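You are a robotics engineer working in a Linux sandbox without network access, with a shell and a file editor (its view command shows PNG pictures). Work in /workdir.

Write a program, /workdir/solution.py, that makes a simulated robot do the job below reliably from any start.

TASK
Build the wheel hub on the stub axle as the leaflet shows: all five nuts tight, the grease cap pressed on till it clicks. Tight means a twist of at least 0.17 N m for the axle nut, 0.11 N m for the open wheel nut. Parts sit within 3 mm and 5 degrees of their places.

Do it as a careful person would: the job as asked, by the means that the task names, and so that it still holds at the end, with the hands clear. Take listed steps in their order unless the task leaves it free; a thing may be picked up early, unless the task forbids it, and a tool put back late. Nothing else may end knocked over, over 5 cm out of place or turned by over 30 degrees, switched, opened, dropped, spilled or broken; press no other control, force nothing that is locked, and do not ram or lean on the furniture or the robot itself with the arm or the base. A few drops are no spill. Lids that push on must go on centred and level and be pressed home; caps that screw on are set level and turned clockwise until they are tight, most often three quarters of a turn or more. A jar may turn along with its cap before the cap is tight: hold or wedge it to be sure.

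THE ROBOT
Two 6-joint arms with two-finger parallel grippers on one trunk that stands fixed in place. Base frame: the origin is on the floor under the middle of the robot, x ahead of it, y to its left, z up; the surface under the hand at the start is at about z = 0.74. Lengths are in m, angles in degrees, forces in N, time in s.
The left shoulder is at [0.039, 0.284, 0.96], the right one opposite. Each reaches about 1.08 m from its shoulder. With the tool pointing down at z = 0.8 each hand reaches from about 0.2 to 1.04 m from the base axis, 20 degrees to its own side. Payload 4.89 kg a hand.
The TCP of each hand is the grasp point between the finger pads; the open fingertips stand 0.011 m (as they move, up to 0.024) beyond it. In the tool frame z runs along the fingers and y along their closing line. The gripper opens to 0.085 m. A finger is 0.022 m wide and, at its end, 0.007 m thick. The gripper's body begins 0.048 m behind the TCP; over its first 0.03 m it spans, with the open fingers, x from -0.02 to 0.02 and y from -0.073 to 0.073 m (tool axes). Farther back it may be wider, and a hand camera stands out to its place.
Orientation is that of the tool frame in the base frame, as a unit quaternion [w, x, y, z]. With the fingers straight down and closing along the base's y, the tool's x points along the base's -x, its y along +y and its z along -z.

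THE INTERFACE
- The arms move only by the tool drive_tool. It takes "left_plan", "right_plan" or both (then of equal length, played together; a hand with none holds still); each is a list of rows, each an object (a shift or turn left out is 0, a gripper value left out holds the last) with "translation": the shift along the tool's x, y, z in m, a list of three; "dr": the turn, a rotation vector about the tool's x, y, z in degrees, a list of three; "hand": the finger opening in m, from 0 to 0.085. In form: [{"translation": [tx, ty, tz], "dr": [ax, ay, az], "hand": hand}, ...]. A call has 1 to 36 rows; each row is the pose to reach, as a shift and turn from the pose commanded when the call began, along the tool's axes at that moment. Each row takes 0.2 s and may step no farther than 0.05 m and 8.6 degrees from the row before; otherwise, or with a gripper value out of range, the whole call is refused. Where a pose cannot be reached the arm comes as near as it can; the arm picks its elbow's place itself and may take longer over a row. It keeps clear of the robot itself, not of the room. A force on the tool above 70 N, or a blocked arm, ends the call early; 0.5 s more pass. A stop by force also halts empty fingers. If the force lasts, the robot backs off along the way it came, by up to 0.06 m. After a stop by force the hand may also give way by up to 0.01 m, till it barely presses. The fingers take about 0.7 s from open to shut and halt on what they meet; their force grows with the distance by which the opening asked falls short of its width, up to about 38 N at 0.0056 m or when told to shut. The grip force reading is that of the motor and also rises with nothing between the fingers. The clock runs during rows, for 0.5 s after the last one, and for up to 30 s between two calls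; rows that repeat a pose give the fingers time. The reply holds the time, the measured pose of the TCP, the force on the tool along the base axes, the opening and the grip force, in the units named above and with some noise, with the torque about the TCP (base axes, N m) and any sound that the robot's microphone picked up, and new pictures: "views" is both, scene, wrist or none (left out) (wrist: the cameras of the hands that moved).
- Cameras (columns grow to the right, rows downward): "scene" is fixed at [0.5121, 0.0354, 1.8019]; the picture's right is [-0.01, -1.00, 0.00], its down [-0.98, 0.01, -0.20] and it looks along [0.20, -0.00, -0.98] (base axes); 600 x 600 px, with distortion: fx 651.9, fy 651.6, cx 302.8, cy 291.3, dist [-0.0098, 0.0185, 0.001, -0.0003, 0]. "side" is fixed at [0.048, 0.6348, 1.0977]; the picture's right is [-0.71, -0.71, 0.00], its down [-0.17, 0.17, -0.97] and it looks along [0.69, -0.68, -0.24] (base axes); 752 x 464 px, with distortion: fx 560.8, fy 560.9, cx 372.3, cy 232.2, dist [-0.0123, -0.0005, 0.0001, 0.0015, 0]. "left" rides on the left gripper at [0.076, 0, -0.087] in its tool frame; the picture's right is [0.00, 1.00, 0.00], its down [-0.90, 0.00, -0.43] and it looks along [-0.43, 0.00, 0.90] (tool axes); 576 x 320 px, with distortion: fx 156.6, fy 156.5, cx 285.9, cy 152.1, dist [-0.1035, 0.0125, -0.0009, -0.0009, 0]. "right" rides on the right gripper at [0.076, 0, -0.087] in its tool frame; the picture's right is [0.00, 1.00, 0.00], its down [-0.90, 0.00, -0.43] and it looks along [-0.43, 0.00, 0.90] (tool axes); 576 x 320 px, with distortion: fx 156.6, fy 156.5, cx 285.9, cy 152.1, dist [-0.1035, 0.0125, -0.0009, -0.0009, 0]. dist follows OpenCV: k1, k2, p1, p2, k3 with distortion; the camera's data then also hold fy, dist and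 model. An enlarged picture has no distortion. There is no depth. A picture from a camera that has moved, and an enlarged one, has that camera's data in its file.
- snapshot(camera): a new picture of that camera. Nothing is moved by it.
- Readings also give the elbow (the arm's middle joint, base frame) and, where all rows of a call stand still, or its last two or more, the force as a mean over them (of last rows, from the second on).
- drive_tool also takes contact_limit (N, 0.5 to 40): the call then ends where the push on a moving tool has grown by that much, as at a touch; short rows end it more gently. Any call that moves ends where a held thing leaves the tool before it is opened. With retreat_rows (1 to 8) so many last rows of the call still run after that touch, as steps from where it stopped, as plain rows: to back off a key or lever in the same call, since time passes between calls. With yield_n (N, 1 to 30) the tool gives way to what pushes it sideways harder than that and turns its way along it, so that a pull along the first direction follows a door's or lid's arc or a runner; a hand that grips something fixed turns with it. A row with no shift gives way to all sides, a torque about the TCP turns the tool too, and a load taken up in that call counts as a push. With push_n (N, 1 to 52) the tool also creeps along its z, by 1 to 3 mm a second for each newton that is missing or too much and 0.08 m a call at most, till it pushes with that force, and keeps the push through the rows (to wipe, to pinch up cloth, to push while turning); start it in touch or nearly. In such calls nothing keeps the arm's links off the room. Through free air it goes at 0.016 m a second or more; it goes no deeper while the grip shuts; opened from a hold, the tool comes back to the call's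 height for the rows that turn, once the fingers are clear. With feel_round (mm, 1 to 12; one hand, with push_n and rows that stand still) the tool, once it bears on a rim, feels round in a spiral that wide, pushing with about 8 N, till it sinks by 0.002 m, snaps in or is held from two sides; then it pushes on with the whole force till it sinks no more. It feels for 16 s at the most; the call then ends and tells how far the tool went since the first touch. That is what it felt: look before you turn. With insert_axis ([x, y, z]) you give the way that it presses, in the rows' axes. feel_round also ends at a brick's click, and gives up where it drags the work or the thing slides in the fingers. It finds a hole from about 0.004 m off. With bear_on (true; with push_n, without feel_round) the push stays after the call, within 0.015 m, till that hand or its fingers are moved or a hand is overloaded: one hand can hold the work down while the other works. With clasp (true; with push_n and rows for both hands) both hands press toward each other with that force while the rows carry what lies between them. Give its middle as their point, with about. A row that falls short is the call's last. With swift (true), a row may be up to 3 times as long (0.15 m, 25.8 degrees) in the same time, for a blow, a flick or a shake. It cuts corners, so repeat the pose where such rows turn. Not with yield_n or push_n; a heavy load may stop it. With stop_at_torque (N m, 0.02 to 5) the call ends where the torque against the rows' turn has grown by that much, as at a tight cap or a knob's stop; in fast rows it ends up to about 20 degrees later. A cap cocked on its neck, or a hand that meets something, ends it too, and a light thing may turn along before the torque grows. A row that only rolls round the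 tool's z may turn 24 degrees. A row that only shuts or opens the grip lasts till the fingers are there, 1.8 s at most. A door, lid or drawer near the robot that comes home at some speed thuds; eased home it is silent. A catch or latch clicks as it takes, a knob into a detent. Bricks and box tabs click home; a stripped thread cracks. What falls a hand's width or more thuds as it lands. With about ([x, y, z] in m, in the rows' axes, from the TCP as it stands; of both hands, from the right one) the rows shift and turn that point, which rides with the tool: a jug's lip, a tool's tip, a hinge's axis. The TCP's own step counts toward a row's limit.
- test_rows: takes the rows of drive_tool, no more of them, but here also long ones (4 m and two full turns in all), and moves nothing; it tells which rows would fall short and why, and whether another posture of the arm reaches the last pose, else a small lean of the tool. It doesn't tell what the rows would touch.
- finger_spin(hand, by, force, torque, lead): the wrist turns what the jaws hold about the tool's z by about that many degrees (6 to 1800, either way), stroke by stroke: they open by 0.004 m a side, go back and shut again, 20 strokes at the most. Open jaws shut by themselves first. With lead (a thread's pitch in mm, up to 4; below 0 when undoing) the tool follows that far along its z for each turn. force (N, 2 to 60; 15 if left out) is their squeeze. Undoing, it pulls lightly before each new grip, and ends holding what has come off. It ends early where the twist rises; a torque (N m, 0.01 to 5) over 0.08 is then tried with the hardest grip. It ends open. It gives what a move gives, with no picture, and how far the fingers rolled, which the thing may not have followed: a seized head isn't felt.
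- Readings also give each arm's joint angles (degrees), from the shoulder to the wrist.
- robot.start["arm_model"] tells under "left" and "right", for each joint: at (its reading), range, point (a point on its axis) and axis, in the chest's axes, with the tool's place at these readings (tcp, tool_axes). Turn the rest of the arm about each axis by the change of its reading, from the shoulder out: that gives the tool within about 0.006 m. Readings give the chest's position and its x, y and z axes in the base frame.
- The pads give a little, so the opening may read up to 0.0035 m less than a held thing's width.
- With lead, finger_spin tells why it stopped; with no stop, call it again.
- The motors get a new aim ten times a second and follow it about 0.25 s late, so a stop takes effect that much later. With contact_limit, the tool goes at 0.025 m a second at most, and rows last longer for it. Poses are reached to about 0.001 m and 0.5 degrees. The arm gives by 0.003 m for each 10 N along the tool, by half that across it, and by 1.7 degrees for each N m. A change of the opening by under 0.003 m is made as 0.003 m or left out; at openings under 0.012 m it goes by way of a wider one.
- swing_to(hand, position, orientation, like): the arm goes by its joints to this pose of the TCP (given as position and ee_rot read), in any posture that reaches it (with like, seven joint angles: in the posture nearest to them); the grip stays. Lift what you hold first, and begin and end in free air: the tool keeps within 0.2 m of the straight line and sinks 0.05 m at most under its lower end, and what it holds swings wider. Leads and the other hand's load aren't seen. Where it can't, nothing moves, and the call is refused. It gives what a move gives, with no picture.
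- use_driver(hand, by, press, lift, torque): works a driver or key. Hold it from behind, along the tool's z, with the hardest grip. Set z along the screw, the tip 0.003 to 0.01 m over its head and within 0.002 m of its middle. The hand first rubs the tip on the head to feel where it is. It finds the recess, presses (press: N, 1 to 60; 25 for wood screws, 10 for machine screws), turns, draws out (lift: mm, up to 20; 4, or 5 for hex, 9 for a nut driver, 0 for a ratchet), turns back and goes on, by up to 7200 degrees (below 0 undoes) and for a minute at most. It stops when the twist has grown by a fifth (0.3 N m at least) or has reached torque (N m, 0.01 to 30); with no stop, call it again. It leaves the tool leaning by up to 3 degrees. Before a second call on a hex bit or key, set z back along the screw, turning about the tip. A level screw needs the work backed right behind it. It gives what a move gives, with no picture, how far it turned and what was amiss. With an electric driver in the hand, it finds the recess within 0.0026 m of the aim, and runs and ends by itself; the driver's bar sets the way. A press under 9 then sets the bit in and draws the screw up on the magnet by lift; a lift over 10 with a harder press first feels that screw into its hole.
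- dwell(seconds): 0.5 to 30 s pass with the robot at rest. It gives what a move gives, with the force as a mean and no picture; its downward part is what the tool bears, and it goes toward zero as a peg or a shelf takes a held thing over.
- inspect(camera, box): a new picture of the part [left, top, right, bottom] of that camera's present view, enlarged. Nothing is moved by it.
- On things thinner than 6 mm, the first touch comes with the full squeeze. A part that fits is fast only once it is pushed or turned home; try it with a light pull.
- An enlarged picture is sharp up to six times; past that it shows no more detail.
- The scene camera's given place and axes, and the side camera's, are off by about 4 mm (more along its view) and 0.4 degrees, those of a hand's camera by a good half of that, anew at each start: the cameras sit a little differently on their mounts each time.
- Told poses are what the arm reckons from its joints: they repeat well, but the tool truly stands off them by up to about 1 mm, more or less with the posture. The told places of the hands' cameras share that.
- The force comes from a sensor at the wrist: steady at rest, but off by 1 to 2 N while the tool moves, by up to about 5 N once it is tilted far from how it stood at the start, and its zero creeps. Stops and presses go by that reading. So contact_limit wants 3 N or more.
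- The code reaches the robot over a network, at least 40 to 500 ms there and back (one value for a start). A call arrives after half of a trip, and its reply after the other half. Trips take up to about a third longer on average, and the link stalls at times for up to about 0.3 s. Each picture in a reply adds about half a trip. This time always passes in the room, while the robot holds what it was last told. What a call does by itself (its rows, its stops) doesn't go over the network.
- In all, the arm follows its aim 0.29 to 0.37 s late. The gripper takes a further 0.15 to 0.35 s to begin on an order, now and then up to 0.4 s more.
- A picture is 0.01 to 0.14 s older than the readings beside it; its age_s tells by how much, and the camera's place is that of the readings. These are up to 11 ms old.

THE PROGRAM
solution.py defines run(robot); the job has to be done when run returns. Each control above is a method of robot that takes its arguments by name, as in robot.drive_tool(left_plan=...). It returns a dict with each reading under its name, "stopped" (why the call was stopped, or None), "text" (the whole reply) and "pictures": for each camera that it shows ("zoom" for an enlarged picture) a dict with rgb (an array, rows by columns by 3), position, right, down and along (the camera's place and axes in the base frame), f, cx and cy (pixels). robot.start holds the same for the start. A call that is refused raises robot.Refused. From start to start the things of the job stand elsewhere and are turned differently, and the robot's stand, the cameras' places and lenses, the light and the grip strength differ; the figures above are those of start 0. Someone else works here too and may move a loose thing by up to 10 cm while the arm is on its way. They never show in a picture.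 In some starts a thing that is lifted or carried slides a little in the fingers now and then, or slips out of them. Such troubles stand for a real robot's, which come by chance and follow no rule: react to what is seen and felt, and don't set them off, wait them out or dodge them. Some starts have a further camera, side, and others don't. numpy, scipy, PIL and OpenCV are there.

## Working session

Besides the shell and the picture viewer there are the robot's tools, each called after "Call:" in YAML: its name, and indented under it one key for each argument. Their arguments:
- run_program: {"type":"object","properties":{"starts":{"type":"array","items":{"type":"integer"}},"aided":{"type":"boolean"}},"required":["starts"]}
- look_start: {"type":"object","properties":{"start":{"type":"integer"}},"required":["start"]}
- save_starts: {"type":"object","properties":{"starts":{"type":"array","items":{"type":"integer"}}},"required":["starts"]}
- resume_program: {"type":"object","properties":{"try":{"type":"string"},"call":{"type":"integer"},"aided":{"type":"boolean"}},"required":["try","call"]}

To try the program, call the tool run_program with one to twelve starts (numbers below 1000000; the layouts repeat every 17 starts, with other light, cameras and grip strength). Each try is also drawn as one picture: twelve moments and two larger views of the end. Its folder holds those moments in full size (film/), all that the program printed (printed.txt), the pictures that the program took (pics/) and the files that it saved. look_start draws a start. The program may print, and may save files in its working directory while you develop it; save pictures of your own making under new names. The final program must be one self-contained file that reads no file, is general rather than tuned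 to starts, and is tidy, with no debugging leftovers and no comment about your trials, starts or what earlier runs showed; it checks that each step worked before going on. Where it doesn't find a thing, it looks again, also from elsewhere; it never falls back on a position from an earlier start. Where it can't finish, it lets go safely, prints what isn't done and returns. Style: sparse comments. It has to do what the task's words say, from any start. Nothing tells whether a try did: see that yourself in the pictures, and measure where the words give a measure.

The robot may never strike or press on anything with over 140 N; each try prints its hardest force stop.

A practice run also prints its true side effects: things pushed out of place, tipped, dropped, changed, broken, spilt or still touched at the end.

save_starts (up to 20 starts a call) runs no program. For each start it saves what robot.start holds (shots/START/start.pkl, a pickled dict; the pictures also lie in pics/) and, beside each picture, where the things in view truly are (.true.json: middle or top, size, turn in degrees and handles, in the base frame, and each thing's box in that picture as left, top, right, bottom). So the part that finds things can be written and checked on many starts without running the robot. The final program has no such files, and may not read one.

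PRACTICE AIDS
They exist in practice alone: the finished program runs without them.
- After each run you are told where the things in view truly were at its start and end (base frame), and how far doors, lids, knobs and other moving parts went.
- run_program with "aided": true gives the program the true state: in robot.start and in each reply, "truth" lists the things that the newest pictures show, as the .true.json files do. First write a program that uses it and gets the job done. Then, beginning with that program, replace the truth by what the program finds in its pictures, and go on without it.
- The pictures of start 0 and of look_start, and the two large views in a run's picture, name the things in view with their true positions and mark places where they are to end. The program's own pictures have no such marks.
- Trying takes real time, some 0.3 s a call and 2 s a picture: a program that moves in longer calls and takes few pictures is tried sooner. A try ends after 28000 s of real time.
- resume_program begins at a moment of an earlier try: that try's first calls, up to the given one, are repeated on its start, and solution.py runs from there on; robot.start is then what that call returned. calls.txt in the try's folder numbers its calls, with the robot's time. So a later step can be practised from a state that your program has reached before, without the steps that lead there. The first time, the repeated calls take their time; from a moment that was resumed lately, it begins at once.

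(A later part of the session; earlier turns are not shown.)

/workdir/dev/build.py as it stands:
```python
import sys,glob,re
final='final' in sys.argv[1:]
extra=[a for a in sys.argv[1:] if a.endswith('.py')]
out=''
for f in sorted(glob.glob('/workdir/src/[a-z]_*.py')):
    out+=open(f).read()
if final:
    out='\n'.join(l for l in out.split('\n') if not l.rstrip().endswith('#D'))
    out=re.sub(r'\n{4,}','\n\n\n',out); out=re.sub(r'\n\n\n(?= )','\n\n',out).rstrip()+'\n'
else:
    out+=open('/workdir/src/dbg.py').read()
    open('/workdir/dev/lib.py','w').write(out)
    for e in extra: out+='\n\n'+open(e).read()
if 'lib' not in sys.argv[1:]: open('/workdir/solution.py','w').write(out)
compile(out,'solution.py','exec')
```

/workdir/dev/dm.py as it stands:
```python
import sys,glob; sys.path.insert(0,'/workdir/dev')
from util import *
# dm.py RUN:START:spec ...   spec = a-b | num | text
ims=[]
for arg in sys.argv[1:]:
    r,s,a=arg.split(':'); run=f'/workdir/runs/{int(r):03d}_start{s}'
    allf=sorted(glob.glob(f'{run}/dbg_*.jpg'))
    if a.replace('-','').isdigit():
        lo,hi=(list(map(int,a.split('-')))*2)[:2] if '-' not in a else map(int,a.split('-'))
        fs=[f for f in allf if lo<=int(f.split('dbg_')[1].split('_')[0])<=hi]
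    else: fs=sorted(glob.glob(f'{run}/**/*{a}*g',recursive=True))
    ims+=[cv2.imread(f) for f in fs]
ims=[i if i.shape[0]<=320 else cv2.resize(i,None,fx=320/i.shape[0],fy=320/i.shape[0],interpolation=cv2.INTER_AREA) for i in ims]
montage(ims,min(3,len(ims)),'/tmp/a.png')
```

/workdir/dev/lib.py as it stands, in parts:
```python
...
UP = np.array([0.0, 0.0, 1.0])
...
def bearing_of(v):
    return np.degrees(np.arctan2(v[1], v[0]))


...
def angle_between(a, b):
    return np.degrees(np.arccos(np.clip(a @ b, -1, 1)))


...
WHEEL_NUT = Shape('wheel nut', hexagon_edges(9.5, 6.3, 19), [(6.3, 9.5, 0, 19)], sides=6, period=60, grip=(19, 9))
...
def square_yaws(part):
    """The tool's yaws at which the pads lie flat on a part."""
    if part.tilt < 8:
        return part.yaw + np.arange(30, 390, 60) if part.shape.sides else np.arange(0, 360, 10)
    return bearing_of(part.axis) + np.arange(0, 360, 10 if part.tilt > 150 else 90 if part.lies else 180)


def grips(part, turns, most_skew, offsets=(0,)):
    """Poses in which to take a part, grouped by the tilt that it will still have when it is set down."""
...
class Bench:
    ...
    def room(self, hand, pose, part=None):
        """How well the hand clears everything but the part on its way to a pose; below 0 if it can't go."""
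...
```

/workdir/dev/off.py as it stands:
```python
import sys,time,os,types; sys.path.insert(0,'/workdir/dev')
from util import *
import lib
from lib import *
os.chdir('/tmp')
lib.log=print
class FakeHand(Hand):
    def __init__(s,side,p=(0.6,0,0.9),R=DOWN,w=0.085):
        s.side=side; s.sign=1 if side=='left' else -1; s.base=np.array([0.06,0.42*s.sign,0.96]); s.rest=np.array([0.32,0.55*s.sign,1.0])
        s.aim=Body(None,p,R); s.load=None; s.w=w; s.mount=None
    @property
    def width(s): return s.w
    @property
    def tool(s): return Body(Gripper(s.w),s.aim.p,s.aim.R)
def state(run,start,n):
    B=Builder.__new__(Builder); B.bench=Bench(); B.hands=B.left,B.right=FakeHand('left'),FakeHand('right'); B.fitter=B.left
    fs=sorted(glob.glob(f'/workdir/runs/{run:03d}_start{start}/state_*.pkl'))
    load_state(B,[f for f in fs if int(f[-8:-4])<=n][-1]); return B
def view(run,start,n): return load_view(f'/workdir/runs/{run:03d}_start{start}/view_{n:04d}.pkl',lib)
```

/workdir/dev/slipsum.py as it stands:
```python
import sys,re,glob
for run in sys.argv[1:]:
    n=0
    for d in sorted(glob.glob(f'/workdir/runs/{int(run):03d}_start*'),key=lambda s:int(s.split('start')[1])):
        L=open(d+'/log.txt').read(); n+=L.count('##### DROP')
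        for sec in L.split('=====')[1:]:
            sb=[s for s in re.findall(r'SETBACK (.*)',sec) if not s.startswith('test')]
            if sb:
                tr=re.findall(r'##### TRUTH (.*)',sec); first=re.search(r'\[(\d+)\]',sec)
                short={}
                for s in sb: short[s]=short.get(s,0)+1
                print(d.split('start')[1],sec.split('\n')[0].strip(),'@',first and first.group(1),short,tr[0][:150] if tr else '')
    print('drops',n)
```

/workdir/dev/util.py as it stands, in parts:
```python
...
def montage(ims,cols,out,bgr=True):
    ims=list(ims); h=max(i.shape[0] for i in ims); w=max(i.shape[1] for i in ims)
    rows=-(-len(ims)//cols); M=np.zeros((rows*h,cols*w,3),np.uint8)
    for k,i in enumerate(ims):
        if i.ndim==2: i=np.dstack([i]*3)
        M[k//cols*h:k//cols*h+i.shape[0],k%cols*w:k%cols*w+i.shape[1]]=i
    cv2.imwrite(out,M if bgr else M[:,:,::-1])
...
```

Call:
run_program:
  starts: [171,172,173,174,175,176,177,178,179,180,181,182]
  aided: true

```text
start 171: the program ran to its end; ended at 2423 s after 1053 calls; force stops 0; side effects: axle cap on the floor; picture: runs/038_start171/film.png
truly, at the start (base frame, m): sealed bearing middle [0.912, 0.01, 0.747], turned 24.0 degrees; sealed bearing middle [0.714, -0.118, 0.747], turned -31.0 degrees; spacer tube middle [0.738, 0.166, 0.751], turned -47.0 degrees; wheel hub middle [0.866, 0.425, 0.766], turned 151.0 degrees; thrust washer middle [0.721, -0.26, 0.759], turned -78.0 degrees; axle nut middle [0.78, -0.006, 0.747], turned 125.0 degrees; grease cap middle [0.659, 0.041, 0.756], turned -9.0 degrees; open wheel nut middle [0.826, 0.275, 0.749], turned -155.0 degrees; open wheel nut middle [0.683, 0.196, 0.749], turned -5.0 degrees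; open wheel nut middle [0.881, -0.118, 0.749], turned 7.0 degrees; open wheel nut middle [0.806, -0.116, 0.749], turned -9.0 degrees; washer peg middle [0.721, -0.26, 0.751], turned -78.0 degrees
truly, at the end (base frame, m): sealed bearing middle [0.82, 0.1, 0.823], turned 6.0 degrees; sealed bearing middle [0.82, 0.1, 0.787], turned -119.0 degrees; spacer tube middle [0.82, 0.1, 0.805], turned -135.0 degrees; wheel hub middle [0.821, 0.1, 0.806], turned 85.0 degrees; thrust washer middle [0.82, 0.099, 0.831], turned -132.0 degrees; axle nut middle [0.82, 0.1, 0.84], turned -33.0 degrees; grease cap middle [-0.106, 0.497, 0.016], turned -163.0 degrees; open wheel nut middle [0.826, 0.275, 0.749], turned -155.0 degrees; open wheel nut middle [0.683, 0.196, 0.749], turned -5.0 degrees; open wheel nut middle [0.881, -0.118, 0.749], turned 7.0 degrees; open wheel nut middle [0.805, -0.113, 0.749], turned -9.0 degrees
Not done: grease cap, wheel nut 1, wheel nut 2, wheel nut 3, wheel nut 4, turning the hub as the leaflet shows (the grease cap is not where it was seen).

start 172: the program ran to its end; ended at 3109 s after 1133 calls; force stops 0; side effects: none; picture: runs/038_start172/film.png
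truly, at the start (base frame, m): sealed bearing middle [0.928, 0.181, 0.747], turned -179.0 degrees; sealed bearing middle [0.698, 0.003, 0.747], turned -154.0 degrees; spacer tube middle [0.619, 0.144, 0.751], turned 158.0 degrees; wheel hub middle [0.821, 0.406, 0.766], turned -109.0 degrees; thrust washer middle [0.716, -0.088, 0.759], turned -70.0 degrees; axle nut middle [0.921, 0.1, 0.747], turned -87.0 degrees; grease cap middle [0.848, -0.037, 0.756], turned -107.0 degrees; open wheel nut middle [0.694, 0.249, 0.749], turned 129.0 degrees; open wheel nut middle [0.936, -0.184, 0.749], turned -29.0 degrees; open wheel nut middle [0.729, -0.206, 0.749], turned -121.0 degrees; open wheel nut middle [0.838, -0.152, 0.749], turned 177.0 degrees; washer peg middle [0.716, -0.088, 0.751], turned -70.0 degrees
truly, at the end (base frame, m): sealed bearing middle [0.77, 0.15, 0.823], turned 79.0 degrees; sealed bearing middle [0.77, 0.15, 0.787], turned 128.0 degrees; spacer tube middle [0.77, 0.15, 0.805], turned 155.0 degrees; wheel hub middle [0.77, 0.149, 0.806], turned -90.0 degrees; thrust washer middle [0.77, 0.149, 0.832], turned -100.0 degrees; axle nut middle [0.77, 0.15, 0.84], turned -72.0 degrees; grease cap middle [0.77, 0.149, 0.84], turned -91.0 degrees; open wheel nut middle [0.82, 0.199, 0.813], turned 75.0 degrees; open wheel nut middle [0.819, 0.1, 0.813], turned -15.0 degrees; open wheel nut middle [0.72, 0.1, 0.813], turned -46.0 degrees; open wheel nut middle [0.721, 0.199, 0.813], turned 45.0 degrees

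start 173: the program ran to its end; ended at 1964 s after 956 calls; force stops 0; side effects: none; picture: runs/038_start173/film.png
truly, at the start (base frame, m): sealed bearing middle [0.843, 0.19, 0.747], turned -146.0 degrees; sealed bearing middle [0.601, 0.021, 0.747], turned -19.0 degrees; spacer tube middle [0.695, 0.095, 0.751], turned -20.0 degrees; wheel hub middle [0.724, 0.459, 0.766], turned 153.0 degrees; thrust washer middle [0.716, -0.181, 0.759], turned -109.0 degrees; axle nut middle [0.585, -0.08, 0.747], turned -141.0 degrees; grease cap middle [0.781, 0.054, 0.756], turned -54.0 degrees; open wheel nut middle [0.554, -0.162, 0.749], turned 158.0 degrees; open wheel nut middle [0.584, 0.222, 0.749], turned -111.0 degrees; open wheel nut middle [0.85, -0.049, 0.749], turned -67.0 degrees; open wheel nut middle [0.747, -0.107, 0.749], turned 170.0 degrees; washer peg middle [0.716, -0.181, 0.751], turned -109.0 degrees
truly, at the end (base frame, m): sealed bearing middle [0.72, 0.2, 0.787], turned -141.0 degrees; sealed bearing middle [0.72, 0.2, 0.823], turned -42.0 degrees; spacer tube middle [0.72, 0.2, 0.805], turned 3.0 degrees; wheel hub middle [0.72, 0.2, 0.806], turned 176.0 degrees; thrust washer middle [0.72, 0.199, 0.832], turned -104.0 degrees; axle nut middle [0.72, 0.2, 0.84], turned 159.0 degrees; grease cap middle [0.756, 0.149, 0.819], turned -57.0 degrees; open wheel nut middle [0.554, -0.162, 0.749], turned 158.0 degrees; open wheel nut middle [0.584, 0.222, 0.749], turned -111.0 degrees; open wheel nut middle [0.85, -0.049, 0.749], turned -67.0 degrees; open wheel nut middle [0.752, -0.125, 0.749], turned 142.0 degrees
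Not done: grease cap, wheel nut 1, wheel nut 2, wheel nut 3, wheel nut 4, turning the hub as the leaflet shows (the grease cap is not where it was seen).

start 174: the program ran to its end; ended at 2219 s after 843 calls; force stops 0; side effects: none; picture: runs/038_start174/film.png
truly, at the start (base frame, m): sealed bearing middle [0.784, 0.072, 0.747], turned 154.0 degrees; sealed bearing middle [0.782, -0.135, 0.747], turned 26.0 degrees; spacer tube middle [0.696, -0.314, 0.751], turned 90.0 degrees; wheel hub middle [0.641, 0.377, 0.766], turned -52.0 degrees; thrust washer middle [0.565, -0.291, 0.759], turned -68.0 degrees; axle nut middle [0.76, -0.295, 0.747], turned -22.0 degrees; grease cap middle [0.562, -0.035, 0.756], turned 156.0 degrees; open wheel nut middle [0.849, -0.203, 0.749], turned 78.0 degrees; open wheel nut middle [0.694, -0.053, 0.749], turned -48.0 degrees; open wheel nut middle [0.771, -0.008, 0.749], turned -51.0 degrees; open wheel nut middle [0.949, -0.223, 0.749], turned -37.0 degrees; washer peg middle [0.565, -0.291, 0.751], turned -68.0 degrees; leaflet middle [0.948, 0.188, 0.873], turned -92.0 degrees
truly, at the end (base frame, m): sealed bearing middle [0.67, 0.1, 0.787], turned 126.0 degrees; sealed bearing middle [0.67, 0.1, 0.823], turned 34.0 degrees; spacer tube middle [0.67, 0.1, 0.805], turned 110.0 degrees; wheel hub middle [0.67, 0.1, 0.806], turned -91.0 degrees; thrust washer middle [0.67, 0.1, 0.831], turned -26.0 degrees; axle nut middle [0.67, 0.1, 0.84], turned -93.0 degrees; grease cap middle [0.67, 0.1, 0.84], turned 174.0 degrees; open wheel nut middle [0.62, 0.051, 0.813], turned 135.0 degrees; open wheel nut middle [0.72, 0.149, 0.813], turned 75.0 degrees; open wheel nut middle [0.719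, 0.05, 0.813], turned 165.0 degrees; open wheel nut middle [0.621, 0.15, 0.813], turned -15.0 degrees; washer peg middle [0.565, -0.291, 0.751], turned -68.0 degrees

start 175: the program ran to its end; ended at 2741 s after 1086 calls; force stops 0; side effects: none; picture: runs/038_start175/film.png
truly, at the start (base frame, m): sealed bearing middle [0.816, 0.014, 0.747], turned 54.0 degrees; sealed bearing middle [0.586, 0.214, 0.747], turned -115.0 degrees; spacer tube middle [0.576, 0.037, 0.751], turned -177.0 degrees; wheel hub middle [0.8, 0.366, 0.766], turned 125.0 degrees; thrust washer middle [0.591, -0.136, 0.759], turned -62.0 degrees; axle nut middle [0.924, 0.01, 0.747], turned -130.0 degrees; grease cap middle [0.894, -0.193, 0.756], turned -36.0 degrees; open wheel nut middle [0.723, -0.001, 0.749], turned 23.0 degrees; open wheel nut middle [0.596, -0.06, 0.749], turned 6.0 degrees; open wheel nut middle [0.928, -0.085, 0.749], turned 162.0 degrees; open wheel nut middle [0.771, -0.299, 0.749], turned -147.0 degrees; washer peg middle [0.591, -0.136, 0.751], turned -62.0 degrees
truly, at the end (base frame, m): sealed bearing middle [0.72, 0.15, 0.823], turned -68.0 degrees; sealed bearing middle [0.72, 0.15, 0.787], turned 95.0 degrees; spacer tube middle [0.72, 0.15, 0.805], turned -157.0 degrees; wheel hub middle [0.72, 0.15, 0.806], turned 90.0 degrees; thrust washer middle [0.72, 0.15, 0.831], turned -90.0 degrees; axle nut middle [0.72, 0.15, 0.84], turned 149.0 degrees; grease cap middle [0.72, 0.15, 0.84], turned -103.0 degrees; open wheel nut middle [0.77, 0.2, 0.813], turned 15.0 degrees; open wheel nut middle [0.671, 0.199, 0.813], turned -135.0 degrees; open wheel nut middle [0.671, 0.1, 0.813], turned 137.0 degrees; open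 wheel nut middle [0.77, 0.101, 0.813], turned -14.0 degrees

start 176: the program ran to its end; ended at 2531 s after 994 calls; force stops 0; side effects: none; picture: runs/038_start176/film.png
truly, at the start (base frame, m): sealed bearing middle [0.668, 0.014, 0.747], turned 1.0 degrees; sealed bearing middle [0.785, -0.069, 0.747], turned -174.0 degrees; spacer tube middle [0.935, 0.234, 0.751], turned -112.0 degrees; wheel hub middle [0.728, 0.318, 0.766], turned -158.0 degrees; thrust washer middle [0.676, -0.171, 0.759], turned -70.0 degrees; axle nut middle [0.847, -0.026, 0.747], turned -108.0 degrees; grease cap middle [0.919, -0.1, 0.756], turned 97.0 degrees; open wheel nut middle [0.985, 0.041, 0.749], turned 129.0 degrees; open wheel nut middle [0.88, 0.038, 0.749], turned -22.0 degrees; open wheel nut middle [0.92, 0.011, 0.749], turned 15.0 degrees; open wheel nut middle [0.701, 0.153, 0.749], turned -168.0 degrees; washer peg middle [0.676, -0.171, 0.751], turned -70.0 degrees
truly, at the end (base frame, m): sealed bearing middle [0.82, 0.15, 0.823], turned -38.0 degrees; sealed bearing middle [0.82, 0.15, 0.787], turned -161.0 degrees; spacer tube middle [0.82, 0.15, 0.805], turned 85.0 degrees; wheel hub middle [0.82, 0.15, 0.806], turned 180.0 degrees; thrust washer middle [0.819, 0.15, 0.832], turned -111.0 degrees; axle nut middle [0.82, 0.15, 0.84], turned -136.0 degrees; grease cap middle [0.82, 0.15, 0.84], turned 96.0 degrees; open wheel nut middle [0.87, 0.1, 0.813], turned 165.0 degrees; open wheel nut middle [0.771, 0.1, 0.813], turned 135.0 degrees; open wheel nut middle [0.771, 0.199, 0.813], turned -15.0 degrees; open wheel nut middle [0.87, 0.199, 0.813], turned -105.0 degrees

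start 177: the program ran to its end; ended at 1157 s after 548 calls; force stops 0; side effects: none; picture: runs/038_start177/film.png
truly, at the start (base frame, m): sealed bearing middle [0.815, 0.211, 0.747], turned 76.0 degrees; sealed bearing middle [0.748, -0.088, 0.747], turned 128.0 degrees; spacer tube middle [0.712, -0.222, 0.751], turned 111.0 degrees; wheel hub middle [0.65, 0.344, 0.766], turned 88.0 degrees; thrust washer middle [0.613, -0.275, 0.759], turned -101.0 degrees; axle nut middle [0.854, 0.052, 0.747], turned -109.0 degrees; grease cap middle [0.926, -0.259, 0.756], turned 87.0 degrees; open wheel nut middle [0.747, 0.196, 0.749], turned 72.0 degrees; open wheel nut middle [0.548, -0.065, 0.749], turned 148.0 degrees; open wheel nut middle [0.587, -0.018, 0.749], turned 59.0 degrees; open wheel nut middle [0.621, -0.171, 0.749], turned 29.0 degrees; washer peg middle [0.613, -0.275, 0.751], turned -101.0 degrees
truly, at the end (base frame, m): sealed bearing middle [0.72, 0.1, 0.787], turned 57.0 degrees; sealed bearing middle [0.72, 0.1, 0.823], turned 25.0 degrees; spacer tube middle [0.72, 0.1, 0.805], turned -14.0 degrees; wheel hub middle [0.72, 0.1, 0.806], turned 89.0 degrees; thrust washer middle [0.717, 0.02, 0.742], turned -107.0 degrees; axle nut middle [0.854, 0.052, 0.747], turned -109.0 degrees; grease cap middle [0.926, -0.259, 0.756], turned 87.0 degrees; open wheel nut middle [0.697, 0.244, 0.749], turned 75.0 degrees; open wheel nut middle [0.548, -0.065, 0.749], turned 148.0 degrees; open wheel nut middle [0.587, -0.018, 0.749], turned 59.0 degrees; open wheel nut middle [0.621, -0.171, 0.749], turned 29.0 degrees
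Not done: washer, axle nut, grease cap, wheel nut 1, wheel nut 2, wheel nut 3, wheel nut 4, turning the hub as the leaflet shows (something is in the way at the washer).

start 178: the program ran to its end; ended at 1213 s after 793 calls; force stops 0; side effects: none; picture: runs/038_start178/film.png
truly, at the start (base frame, m): sealed bearing middle [0.653, -0.013, 0.747], turned 37.0 degrees; sealed bearing middle [0.923, 0.186, 0.747], turned 43.0 degrees; spacer tube middle [0.864, 0.075, 0.751], turned 177.0 degrees; wheel hub middle [0.726, 0.403, 0.766], turned -78.0 degrees; thrust washer middle [0.673, -0.112, 0.759], turned -99.0 degrees; axle nut middle [0.761, 0.058, 0.747], turned 5.0 degrees; grease cap middle [0.945, -0.17, 0.756], turned 33.0 degrees; open wheel nut middle [1.008, 0.214, 0.749], turned 87.0 degrees; open wheel nut middle [0.775, 0.139, 0.749], turned -130.0 degrees; open wheel nut middle [0.927, 0.313, 0.749], turned 153.0 degrees; open wheel nut middle [0.977, 0.105, 0.749], turned 46.0 degrees; washer peg middle [0.673, -0.112, 0.751], turned -99.0 degrees
truly, at the end (base frame, m): sealed bearing middle [0.82, 0.25, 0.787], turned 51.0 degrees; sealed bearing middle [0.82, 0.25, 0.823], turned 49.0 degrees; spacer tube middle [0.82, 0.25, 0.805], turned -142.0 degrees; wheel hub middle [0.82, 0.25, 0.806], turned -90.0 degrees; thrust washer middle [0.803, 0.205, 0.752], turned -83.0 degrees; axle nut middle [0.761, 0.058, 0.747], turned 5.0 degrees; grease cap middle [0.945, -0.17, 0.756], turned 33.0 degrees; open wheel nut middle [1.008, 0.214, 0.749], turned 87.0 degrees; open wheel nut middle [0.725, 0.114, 0.749], turned -150.0 degrees; open wheel nut middle [0.92, 0.383, 0.749], turned 150.0 degrees;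 open wheel nut middle [0.977, 0.105, 0.749], turned 46.0 degrees
Not done: washer, axle nut, grease cap, wheel nut 1, wheel nut 2, wheel nut 3, wheel nut 4, turning the hub as the leaflet shows (the washer is not where it was seen).

start 179: the program ran to its end; ended at 3200 s after 1668 calls; force stops 0; side effects: none; picture: runs/038_start179/film.png
truly, at the start (base frame, m): sealed bearing middle [0.651, -0.113, 0.747], turned -54.0 degrees; sealed bearing middle [0.729, -0.059, 0.747], turned -85.0 degrees; spacer tube middle [0.828, 0.056, 0.751], turned -89.0 degrees; wheel hub middle [0.685, 0.317, 0.766], turned 175.0 degrees; thrust washer middle [0.748, -0.144, 0.759], turned -94.0 degrees; axle nut middle [0.62, 0.187, 0.747], turned 118.0 degrees; grease cap middle [0.815, -0.063, 0.756], turned 174.0 degrees; open wheel nut middle [0.61, 0.075, 0.749], turned -161.0 degrees; open wheel nut middle [0.613, 0.128, 0.749], turned -143.0 degrees; open wheel nut middle [0.764, -0.278, 0.749], turned 92.0 degrees; open wheel nut middle [0.628, -0.193, 0.749], turned -43.0 degrees; washer peg middle [0.748, -0.144, 0.751], turned -94.0 degrees
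truly, at the end (base frame, m): sealed bearing middle [0.72, 0.1, 0.823], turned -86.0 degrees; sealed bearing middle [0.72, 0.1, 0.787], turned -73.0 degrees; spacer tube middle [0.72, 0.099, 0.805], turned -68.0 degrees; wheel hub middle [0.72, 0.099, 0.806], turned 174.0 degrees; thrust washer middle [0.72, 0.1, 0.832], turned -103.0 degrees; axle nut middle [0.72, 0.1, 0.84], turned 95.0 degrees; grease cap middle [0.72, 0.099, 0.84], turned 1.0 degrees; open wheel nut middle [0.774, 0.144, 0.813], turned -110.0 degrees; open wheel nut middle [0.676, 0.153, 0.813], turned 159.0 degrees; open wheel nut middle [0.79, -0.046, 0.75], turned 70.0 degrees; open wheel nut middle [0.666, 0.055, 0.813], turned 10.0 degrees
Not done: wheel nut 4, turning the hub as the leaflet shows (no wheel nut is at hand).

start 180: the program ran to its end; ended at 1713 s after 975 calls; force stops 0; side effects: none; picture: runs/038_start180/film.png
truly, at the start (base frame, m): sealed bearing middle [0.899, -0.13, 0.747], turned 52.0 degrees; sealed bearing middle [0.791, 0.081, 0.747], turned -62.0 degrees; spacer tube middle [0.606, 0.304, 0.751], turned -5.0 degrees; wheel hub middle [0.796, 0.452, 0.766], turned -175.0 degrees; thrust washer middle [0.573, -0.133, 0.759], turned -128.0 degrees; axle nut middle [0.662, 0.011, 0.747], turned -158.0 degrees; grease cap middle [0.981, -0.013, 0.756], turned 20.0 degrees; open wheel nut middle [0.566, 0.239, 0.749], turned 55.0 degrees; open wheel nut middle [0.63, 0.117, 0.749], turned -103.0 degrees; open wheel nut middle [0.674, 0.076, 0.749], turned -21.0 degrees; open wheel nut middle [0.671, -0.087, 0.749], turned 63.0 degrees; washer peg middle [0.573, -0.133, 0.751], turned -128.0 degrees
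truly, at the end (base frame, m): sealed bearing middle [0.72, 0.25, 0.823], turned 64.0 degrees; sealed bearing middle [0.72, 0.25, 0.787], turned -56.0 degrees; spacer tube middle [0.72, 0.25, 0.805], turned 16.0 degrees; wheel hub middle [0.72, 0.25, 0.806], turned 178.0 degrees; thrust washer middle [0.72, 0.25, 0.831], turned 11.0 degrees; axle nut middle [0.72, 0.25, 0.84], turned 160.0 degrees; grease cap middle [0.756, 0.2, 0.819], turned 28.0 degrees; open wheel nut middle [0.566, 0.239, 0.749], turned 55.0 degrees; open wheel nut middle [0.63, 0.117, 0.749], turned -103.0 degrees; open wheel nut middle [0.673, 0.076, 0.749], turned -21.0 degrees; open wheel nut middle [0.671, -0.087, 0.749], turned 63.0 degrees
Not done: grease cap, wheel nut 1, wheel nut 2, wheel nut 3, wheel nut 4, turning the hub as the leaflet shows (the grease cap is not where it was seen).

start 181: the program ran to its end; ended at 2645 s after 998 calls; force stops 0; side effects: none; picture: runs/038_start181/film.png
truly, at the start (base frame, m): sealed bearing middle [0.838, -0.256, 0.747], turned 176.0 degrees; sealed bearing middle [0.654, 0.043, 0.747], turned -109.0 degrees; spacer tube middle [1.025, -0.146, 0.751], turned 54.0 degrees; wheel hub middle [0.817, 0.223, 0.766], turned 65.0 degrees; thrust washer middle [0.657, -0.28, 0.759], turned -122.0 degrees; axle nut middle [0.717, -0.125, 0.747], turned 104.0 degrees; grease cap middle [0.676, -0.033, 0.756], turned 88.0 degrees; open wheel nut middle [0.808, -0.051, 0.749], turned -108.0 degrees; open wheel nut middle [0.89, -0.119, 0.749], turned 41.0 degrees; open wheel nut middle [0.901, -0.221, 0.749], turned 12.0 degrees; open wheel nut middle [0.589, -0.21, 0.749], turned -97.0 degrees; washer peg middle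 [0.657, -0.28, 0.751], turned -122.0 degrees
truly, at the end (base frame, m): sealed bearing middle [0.77, 0.1, 0.823], turned 179.0 degrees; sealed bearing middle [0.77, 0.1, 0.787], turned -102.0 degrees; spacer tube middle [0.77, 0.1, 0.805], turned 90.0 degrees; wheel hub middle [0.77, 0.1, 0.806], turned 90.0 degrees; thrust washer middle [0.77, 0.099, 0.832], turned -99.0 degrees; axle nut middle [0.77, 0.1, 0.84], turned -146.0 degrees; grease cap middle [0.77, 0.1, 0.84], turned 56.0 degrees; open wheel nut middle [0.82, 0.149, 0.813], turned 16.0 degrees; open wheel nut middle [0.721, 0.149, 0.813], turned -135.0 degrees; open wheel nut middle [0.82, 0.05, 0.813], turned -14.0 degrees; open wheel nut middle [0.721, 0.05, 0.813], turned -105.0 degrees

start 182: the program ran to its end; ended at 2081 s after 790 calls; force stops 0; side effects: none; picture: runs/038_start182/film.png
truly, at the start (base frame, m): sealed bearing middle [0.914, 0.24, 0.747], turned 113.0 degrees; sealed bearing middle [0.776, 0.006, 0.747], turned -105.0 degrees; spacer tube middle [0.613, 0.292, 0.751], turned 38.0 degrees; wheel hub middle [0.832, 0.393, 0.766], turned -171.0 degrees; thrust washer middle [0.768, -0.079, 0.759], turned -89.0 degrees; axle nut middle [0.686, -0.057, 0.747], turned -97.0 degrees; grease cap middle [0.797, -0.222, 0.756], turned 100.0 degrees; open wheel nut middle [0.846, 0.083, 0.749], turned -134.0 degrees; open wheel nut middle [0.683, 0.038, 0.749], turned -118.0 degrees; open wheel nut middle [0.624, 0.1, 0.749], turned -149.0 degrees; open wheel nut middle [0.903, -0.119, 0.749], turned -113.0 degrees; washer peg middle [0.768, -0.079, 0.751], turned -89.0 degrees
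truly, at the end (base frame, m): sealed bearing middle [0.77, 0.2, 0.823], turned 147.0 degrees; sealed bearing middle [0.77, 0.2, 0.787], turned -94.0 degrees; spacer tube middle [0.77, 0.2, 0.805], turned 12.0 degrees; wheel hub middle [0.77, 0.2, 0.806], turned 180.0 degrees; thrust washer middle [0.771, 0.2, 0.832], turned -54.0 degrees; axle nut middle [0.77, 0.2, 0.84], turned -136.0 degrees; grease cap middle [0.77, 0.2, 0.84], turned 122.0 degrees; open wheel nut middle [0.72, 0.15, 0.813], turned 134.0 degrees; open wheel nut middle [0.721, 0.249, 0.813], turned -75.0 degrees; open wheel nut middle [0.82, 0.249, 0.813], turned -105.0 degrees; open wheel nut middle [0.819, 0.15, 0.813], turned -75.0 degrees
```

```bash
cd /workdir && python3 dev/slipsum.py 38 | cut -c1-330
```

```text
171 grease cap @ 447 {'the grease cap is not where it was seen': 9} grease cap [[-106, 497, 16]] axle [821. 100. 739.]
172 axle nut @ 349 {'the axle nut slipped out of the fingers': 3} axle nut [[880, 249, 747]] axle [771. 149. 739.]
172 wheel nut 1 @ 633 {'the wheel nut slipped out of the fingers': 2} wheel nut [[652, 329, 749], [936, -184, 749], [729, -206, 749], [838, -152, 749]] axle [771. 149. 739.]
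172 wheel nut 2 @ 775 {'the wheel nut slipped out of the fingers': 1} wheel nut [[824, 194, 813], [936, -184, 749], [717, -153, 750], [838, -152, 749]] axle [771. 149. 739.]
173 inner bearing @ 22 {'the bearing is not where it was seen': 1} bearing [[843, 190, 747], [601, 21, 747]] axle [722. 200. 740.]
173 grease cap @ 411 {'the grease cap is not where it was seen': 9} grease cap [[756, 149, 819]] axle [722. 200. 740.]
175 inner bearing @ 27 {'the bearing slipped out of the fingers': 1} bearing [] axle [721. 150. 739.]
175 spacer @ 108 {'the spacer slipped out of the fingers': 1, 'the fingers did not close squarely on the spacer': 1} spacer [] axle [721. 150. 739.]
175 grease cap @ 525 {'the grease cap slipped out of the fingers': 1} grease cap [[638, -96, 756]] axle [721. 150. 739.]
175 wheel nut 3 @ 812 {'neither hand gets at the wheel nut': 1} wheel nut [[778, 189, 813], [571, 207, 749], [663, 111, 813], [771, -299, 749]] axle [721. 150. 739.]
175 wheel nut 4 @ 940 {'the wheel nut slipped out of the fingers': 1} wheel nut [[780, 185, 813], [685, 210, 813], [660, 114, 813], [674, -178, 749]] axle [721. 150. 739.]
176 inner bearing @ 26 {'the bearing slipped out of the fingers': 2} bearing [[781, 226, 754], [785, -69, 747]] axle [820. 150. 740.]
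176 spacer @ 139 {'the spacer is not where it was seen': 1} spacer [] axle [820. 150. 740.]
177 making room for the hub @ 128 {'the wheel nut is not where it was seen': 1} 
177 washer @ 284 {'something is in the way at the washer': 7, 'the washer is not where it was seen': 2} washer [[717, 20, 742]] axle [720.  99. 739.]
178 washer @ 287 {'the washer is not where it was seen': 9} washer [[803, 205, 752]] axle [821. 250. 739.]
179 wheel nut 4 @ 776 {'no wheel nut is at hand': 9} wheel nut [[774, 144, 813], [676, 153, 813], [809, -41, 750], [666, 55, 813]] axle [721.  99. 739.]
180 spacer @ 75 {'the spacer is not where it was seen': 1} spacer [[691, 291, 764]] axle [721. 251. 739.]
180 grease cap @ 471 {'the grease cap is not where it was seen': 9} grease cap [[756, 200, 819]] axle [721. 251. 739.]
182 spacer @ 68 {'the spacer is not where it was seen': 1} spacer [[687, 229, 754]] axle [771. 200. 739.]
drops 108
```

```bash
cd /workdir; echo "--177"; sed -n '/===== washer/,$p' runs/038_start177/log.txt | grep -v "stock\|hub <\|spindle" | sed -n '/TRUTH/,$p' | sed -n '4,13p' | sed 's/ T \[.*\] w / w /' | cut -c1-190; echo "--179"; sed -n '/===== wheel nut 4/,$p' runs/038_start179/log.txt | grep "grip <\|look <\|SETB\|h0 \|CONTACT" | sed 's/ F \[.*\] w / w /; s/look.*-> /look /' | sed -n '4,24p' | cut -c1-170; python3 dev/dm.py 38:177:washer; python3 - <<'EOF'
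import cv2,glob,sys
sys.path.insert(0,'/workdir/dev')
from util import *
ims=[cv2.imread(sorted(glob.glob('/workdir/runs/038_start177/dbg_*washer*'))[2]), cv2.imread(sorted(glob.glob('/workdir/runs/038_start179/dbg_*wheel nut*'))[-2])]
for s in (173,180):
    im=cv2.imread(sorted(glob.glob(f'/workdir/runs/038_start{s}/dbg_*turn*'))[-1]); ims.append(cv2.resize(im,(320,320)))
montage(ims,2,'/tmp/a.png')
EOF
```

```text
--177
    grip <tool [707.2   3.8 768. ] yaw -101.5 lean [35.3 -7.2] m 0.00> room 8.1
[312] 673.7 L drive_ n17 h85  [ 320.4  550.2 1000.6] yaw 0.2 [-0.2  0.2] F [-0.9 -0.2  0.1] w 85.1 g 0.0 
[313] 678.3 R drive_ n18 h49  [701.7 -19.2 888.6] yaw 78.7 [35. -7.] F [-0.3 -2.2  0.2] w 49.3 g 0.0 
[314] 681.9 R drive_ n13  {'contact_limit': 8} [702.3 -19.5 830.1] yaw 78.7 [35. -7.] F [-0.1 -2.2  0.4] w 49.3 g 0.1 
    look <washer [708.5  10.3 755.9] yaw -102.2 lean [ 88.2 -17.9] m 0.50> -> <washer [717.3  20.9 739.3] yaw 0.0 lean [0. 0.] m 0.87> [0.87, 0.27, 0.1, 0.12, 0.09, 0.24, 0.57]
[316] 686.5 R drive_ n4 h47 {'contact_limit': 8} [716.9 -23.1 822. ] yaw 89.9 [36.1 -0.2] F [-0.9 -1.3  0.5] w 46.4 g 0.1 
[317] 690.3 R drive_ n14  {'contact_limit': 8} [717.1 -23.1 763.9] yaw 89.8 [36.1 -0.2] F [-0.9 -1.7  1.4] w 46.4 g 0.6 stopped in row 14 (right hand): CONTACT
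    SETBACK something is in the way at the washer
[318] 691.9 R drive_ n1 h59  [717.1 -23.1 764. ] yaw 89.8 [36.1 -0.2] F [-0.7 -1.7  0.8] w 59.2 g 0.2 
[319] 694.9 R drive_ n10   [716.8 -23.5 889.5] yaw 89.8 [36.1 -0.2] F [-0.5 -1.9  0. ] w 59.2 g 0.2 
--179
[788] 1909.9 R drive_ n13  {'contact_limit': 5} [774.6 -61.  773.3] yaw 20.1 [-0.2 -0. ] w 18.9 g 32.5 stopped in row 11 (right hand): CONTACT
    grip <tool [774.7 -61.1 772.4] yaw 140.3 lean [ 0. -0.] m 0.00> room 16.0
    look <wheel nut [774.8 -61.6 740.5] yaw -10.0 lean [-0.  0.] m 0.99> [0.99]
[797] 1932.0 L drive_ n1 h0  [775.  -61.8 773.6] yaw -40.2 [0.1 0.1] w 18.9 g 31.9 
    SETBACK test drop wheel nut
    grip <tool [810.  -42.9 766.4] yaw 144.1 lean [ 0. -0.] m 0.00> room 16.4
    look <wheel nut [817.  -46.7 749.5] yaw -72.7 lean [53.9 71.9] m 0.89> [0.25, 0.89]
[833] 1979.7 L drive_ n1 h0  [809.8 -40.9 767. ] yaw -36.6 [-0.1 -0.4] w 21.7 g 31.9 
[838] 1988.4 L drive_ n13  {'contact_limit': 5} [789.9 -46.3 767. ] yaw -20.2 [-0.4 -0.2] w 21.7 g 31.5 stopped in row 11 (left hand): CONTACT
    grip <tool [789.6 -46.3 766.4] yaw 159.8 lean [ 0. -0.] m 0.00> room 16.3
    look <wheel nut [798.3 -49.4 749.8] yaw -115.4 lean [-31.2 -84.4] m 0.82> [0.24, 0.82, 0.82, 0.82, 0.24, 0.23]
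[845] 1998.8 L drive_ n1 h0  [789.1 -46.1 767.5] yaw -20.2 [ 0.3 -0.1] w 21.7 g 31.7 
[849] 2005.2 L drive_ n13  {'contact_limit': 5} [789.7 -46.4 767.3] yaw -19.7 [-0.2  0.2] w 21.7 g 31.9 stopped in row 11 (left hand): CONTACT
    grip <tool [790.  -46.6 766.4] yaw 160.3 lean [ 0. -0.] m 0.00> room 16.2
    look <wheel nut [798.7 -49.4 749.8] yaw -49.4 lean [30.4 84.6] m 0.88> [0.29, 0.87, 0.88, 0.88]
[856] 2015.8 L drive_ n1 h0  [790.2 -46.  767.6] yaw -19.7 [-0.2  0.2] w 21.7 g 31.4 
[860] 2022.2 L drive_ n13  {'contact_limit': 5} [790.6 -46.1 767.6] yaw -20.1 [-0.2  0.2] w 21.7 g 31.8 stopped in row 11 (left hand): CONTACT
    grip <tool [790.2 -46.1 766.4] yaw 159.9 lean [ 0. -0.] m 0.00> room 16.4
    look <wheel nut [799.3 -49.3 749.7] yaw -63.2 lean [31.  84.4] m 0.88> [0.25, 0.88]
[867] 2032.5 L drive_ n1 h0  [790.2 -46.2 767.4] yaw -20.2 [ 0.2 -0.2] w 21.7 g 32.0 
[871] 2038.8 L drive_ n13  {'contact_limit': 5} [790.  -46.5 767.2] yaw -20.3 [ 0.2 -0. ] w 21.7 g 31.6 stopped in row 11 (left hand): CONTACT
```

View /tmp/a.png

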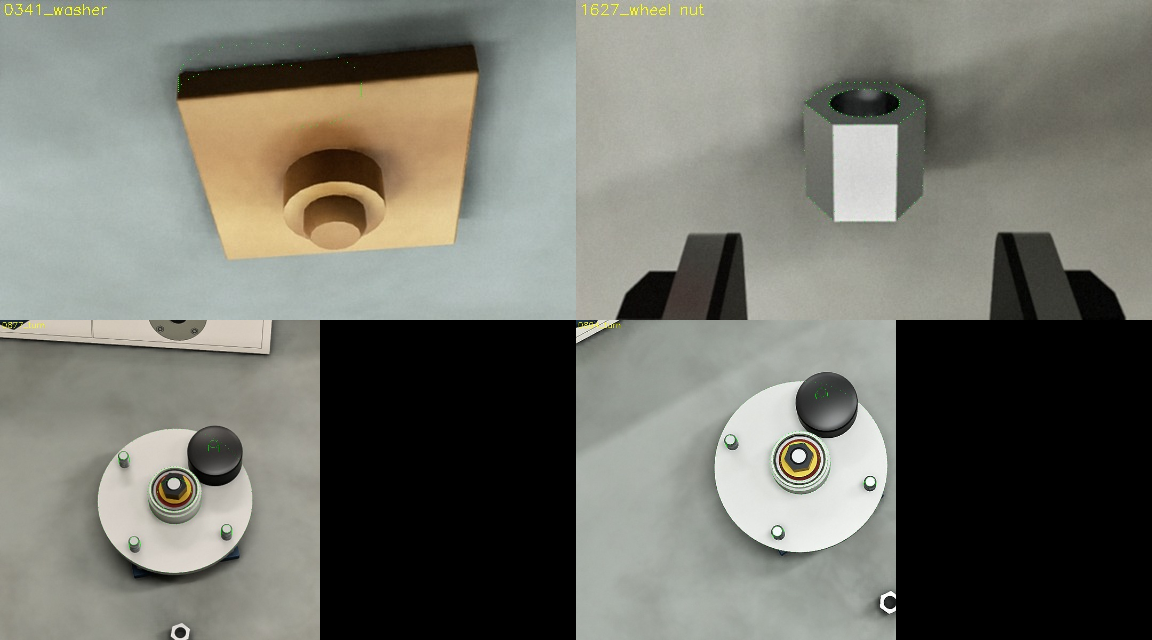

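```bash
cd /workdir && python3 dev/build.py lib && cat > /tmp/t5.py <<'EOF'
import sys,glob; sys.path.insert(0,'/workdir/dev')
from off import *
B=state(38,179,1000); b=B.bench
print(b.loose,b.leaflet,b.axle,b.extent)
w=[x for x in b.loose if x.shape is WHEEL_NUT][0]; print(w.middle,bearing_of(w.axis),w.tilt)
for tilt,poses in grips(w,square_yaws(w),63):
    for h in B.hands:
        print(tilt,h.side,[(round(bearing_of(-p.R[:,2])),round(angle_between(-p.R[:,2],UP)),round(b.room(h,p,w)*1000)) for p in poses][:14])
EOF
python3 /tmp/t5.py | cut -c1-330
```

```text
[<peg [ 748.4 -146.5  739.2] yaw -4.1 lean [ 0. -0.] m 0.97>, <wheel nut [799.5 -49.2 748.8] yaw -41.4 lean [30.3 84.5] m 0.87>] <leaflet [1079.4  160.   743. ] yaw -4.9 lean [ 0.3 -0. ] m 0.99> <stub axle [720.7  99.4 739.2] yaw 0.0 lean [0. 0.] m 0.00> (array([ 0.57, -0.28]), array([0.83, 0.4 ]))
[ 0.79 -0.05  0.75] -19.697686807150962 89.79489111805697
0 left [(160, 63, -15), (-20, 63, -1000), (160, 54, -5), (-20, 54, -1000), (160, 45, -6), (-20, 45, -1000), (160, 36, -1), (-20, 36, -1000), (-20, 54, -1000), (160, 54, -1000), (-20, 63, -1000), (160, 63, -1000)]
0 right [(160, 63, -4), (-20, 63, -1000), (160, 54, -4), (-20, 54, -1000), (160, 45, -2), (-20, 45, -1000), (160, 36, -1), (-20, 36, -1000), (-20, 54, -1000), (160, 54, -4), (-20, 63, -1000), (160, 63, -4)]
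10 left [(-20, 45, -1000), (160, 45, -1000)]
10 right [(-20, 45, -1000), (160, 45, -3)]
20 left [(-20, 36, -1000), (160, 36, -1000)]
20 right [(-20, 36, -1000), (160, 36, 0)]
90 left [(-110, 63, -1000), (70, 63, -3), (-110, 54, -1000), (70, 54, -4), (-110, 45, -1000), (70, 45, -2), (-110, 36, -1000), (70, 36, -1), (160, 27, 5), (-110, 27, -1000), (-20, 27, -1000), (70, 27, 4), (160, 18, 10), (-110, 18, -1000)]
90 right [(-110, 63, -5), (70, 63, -1000), (-110, 54, -5), (70, 54, -1000), (-110, 45, 2), (70, 45, -1000), (-110, 36, 13), (70, 36, -1000), (160, 27, 5), (-110, 27, 17), (-20, 27, -1000), (70, 27, -1000), (160, 18, 10), (-110, 18, 17)]
```

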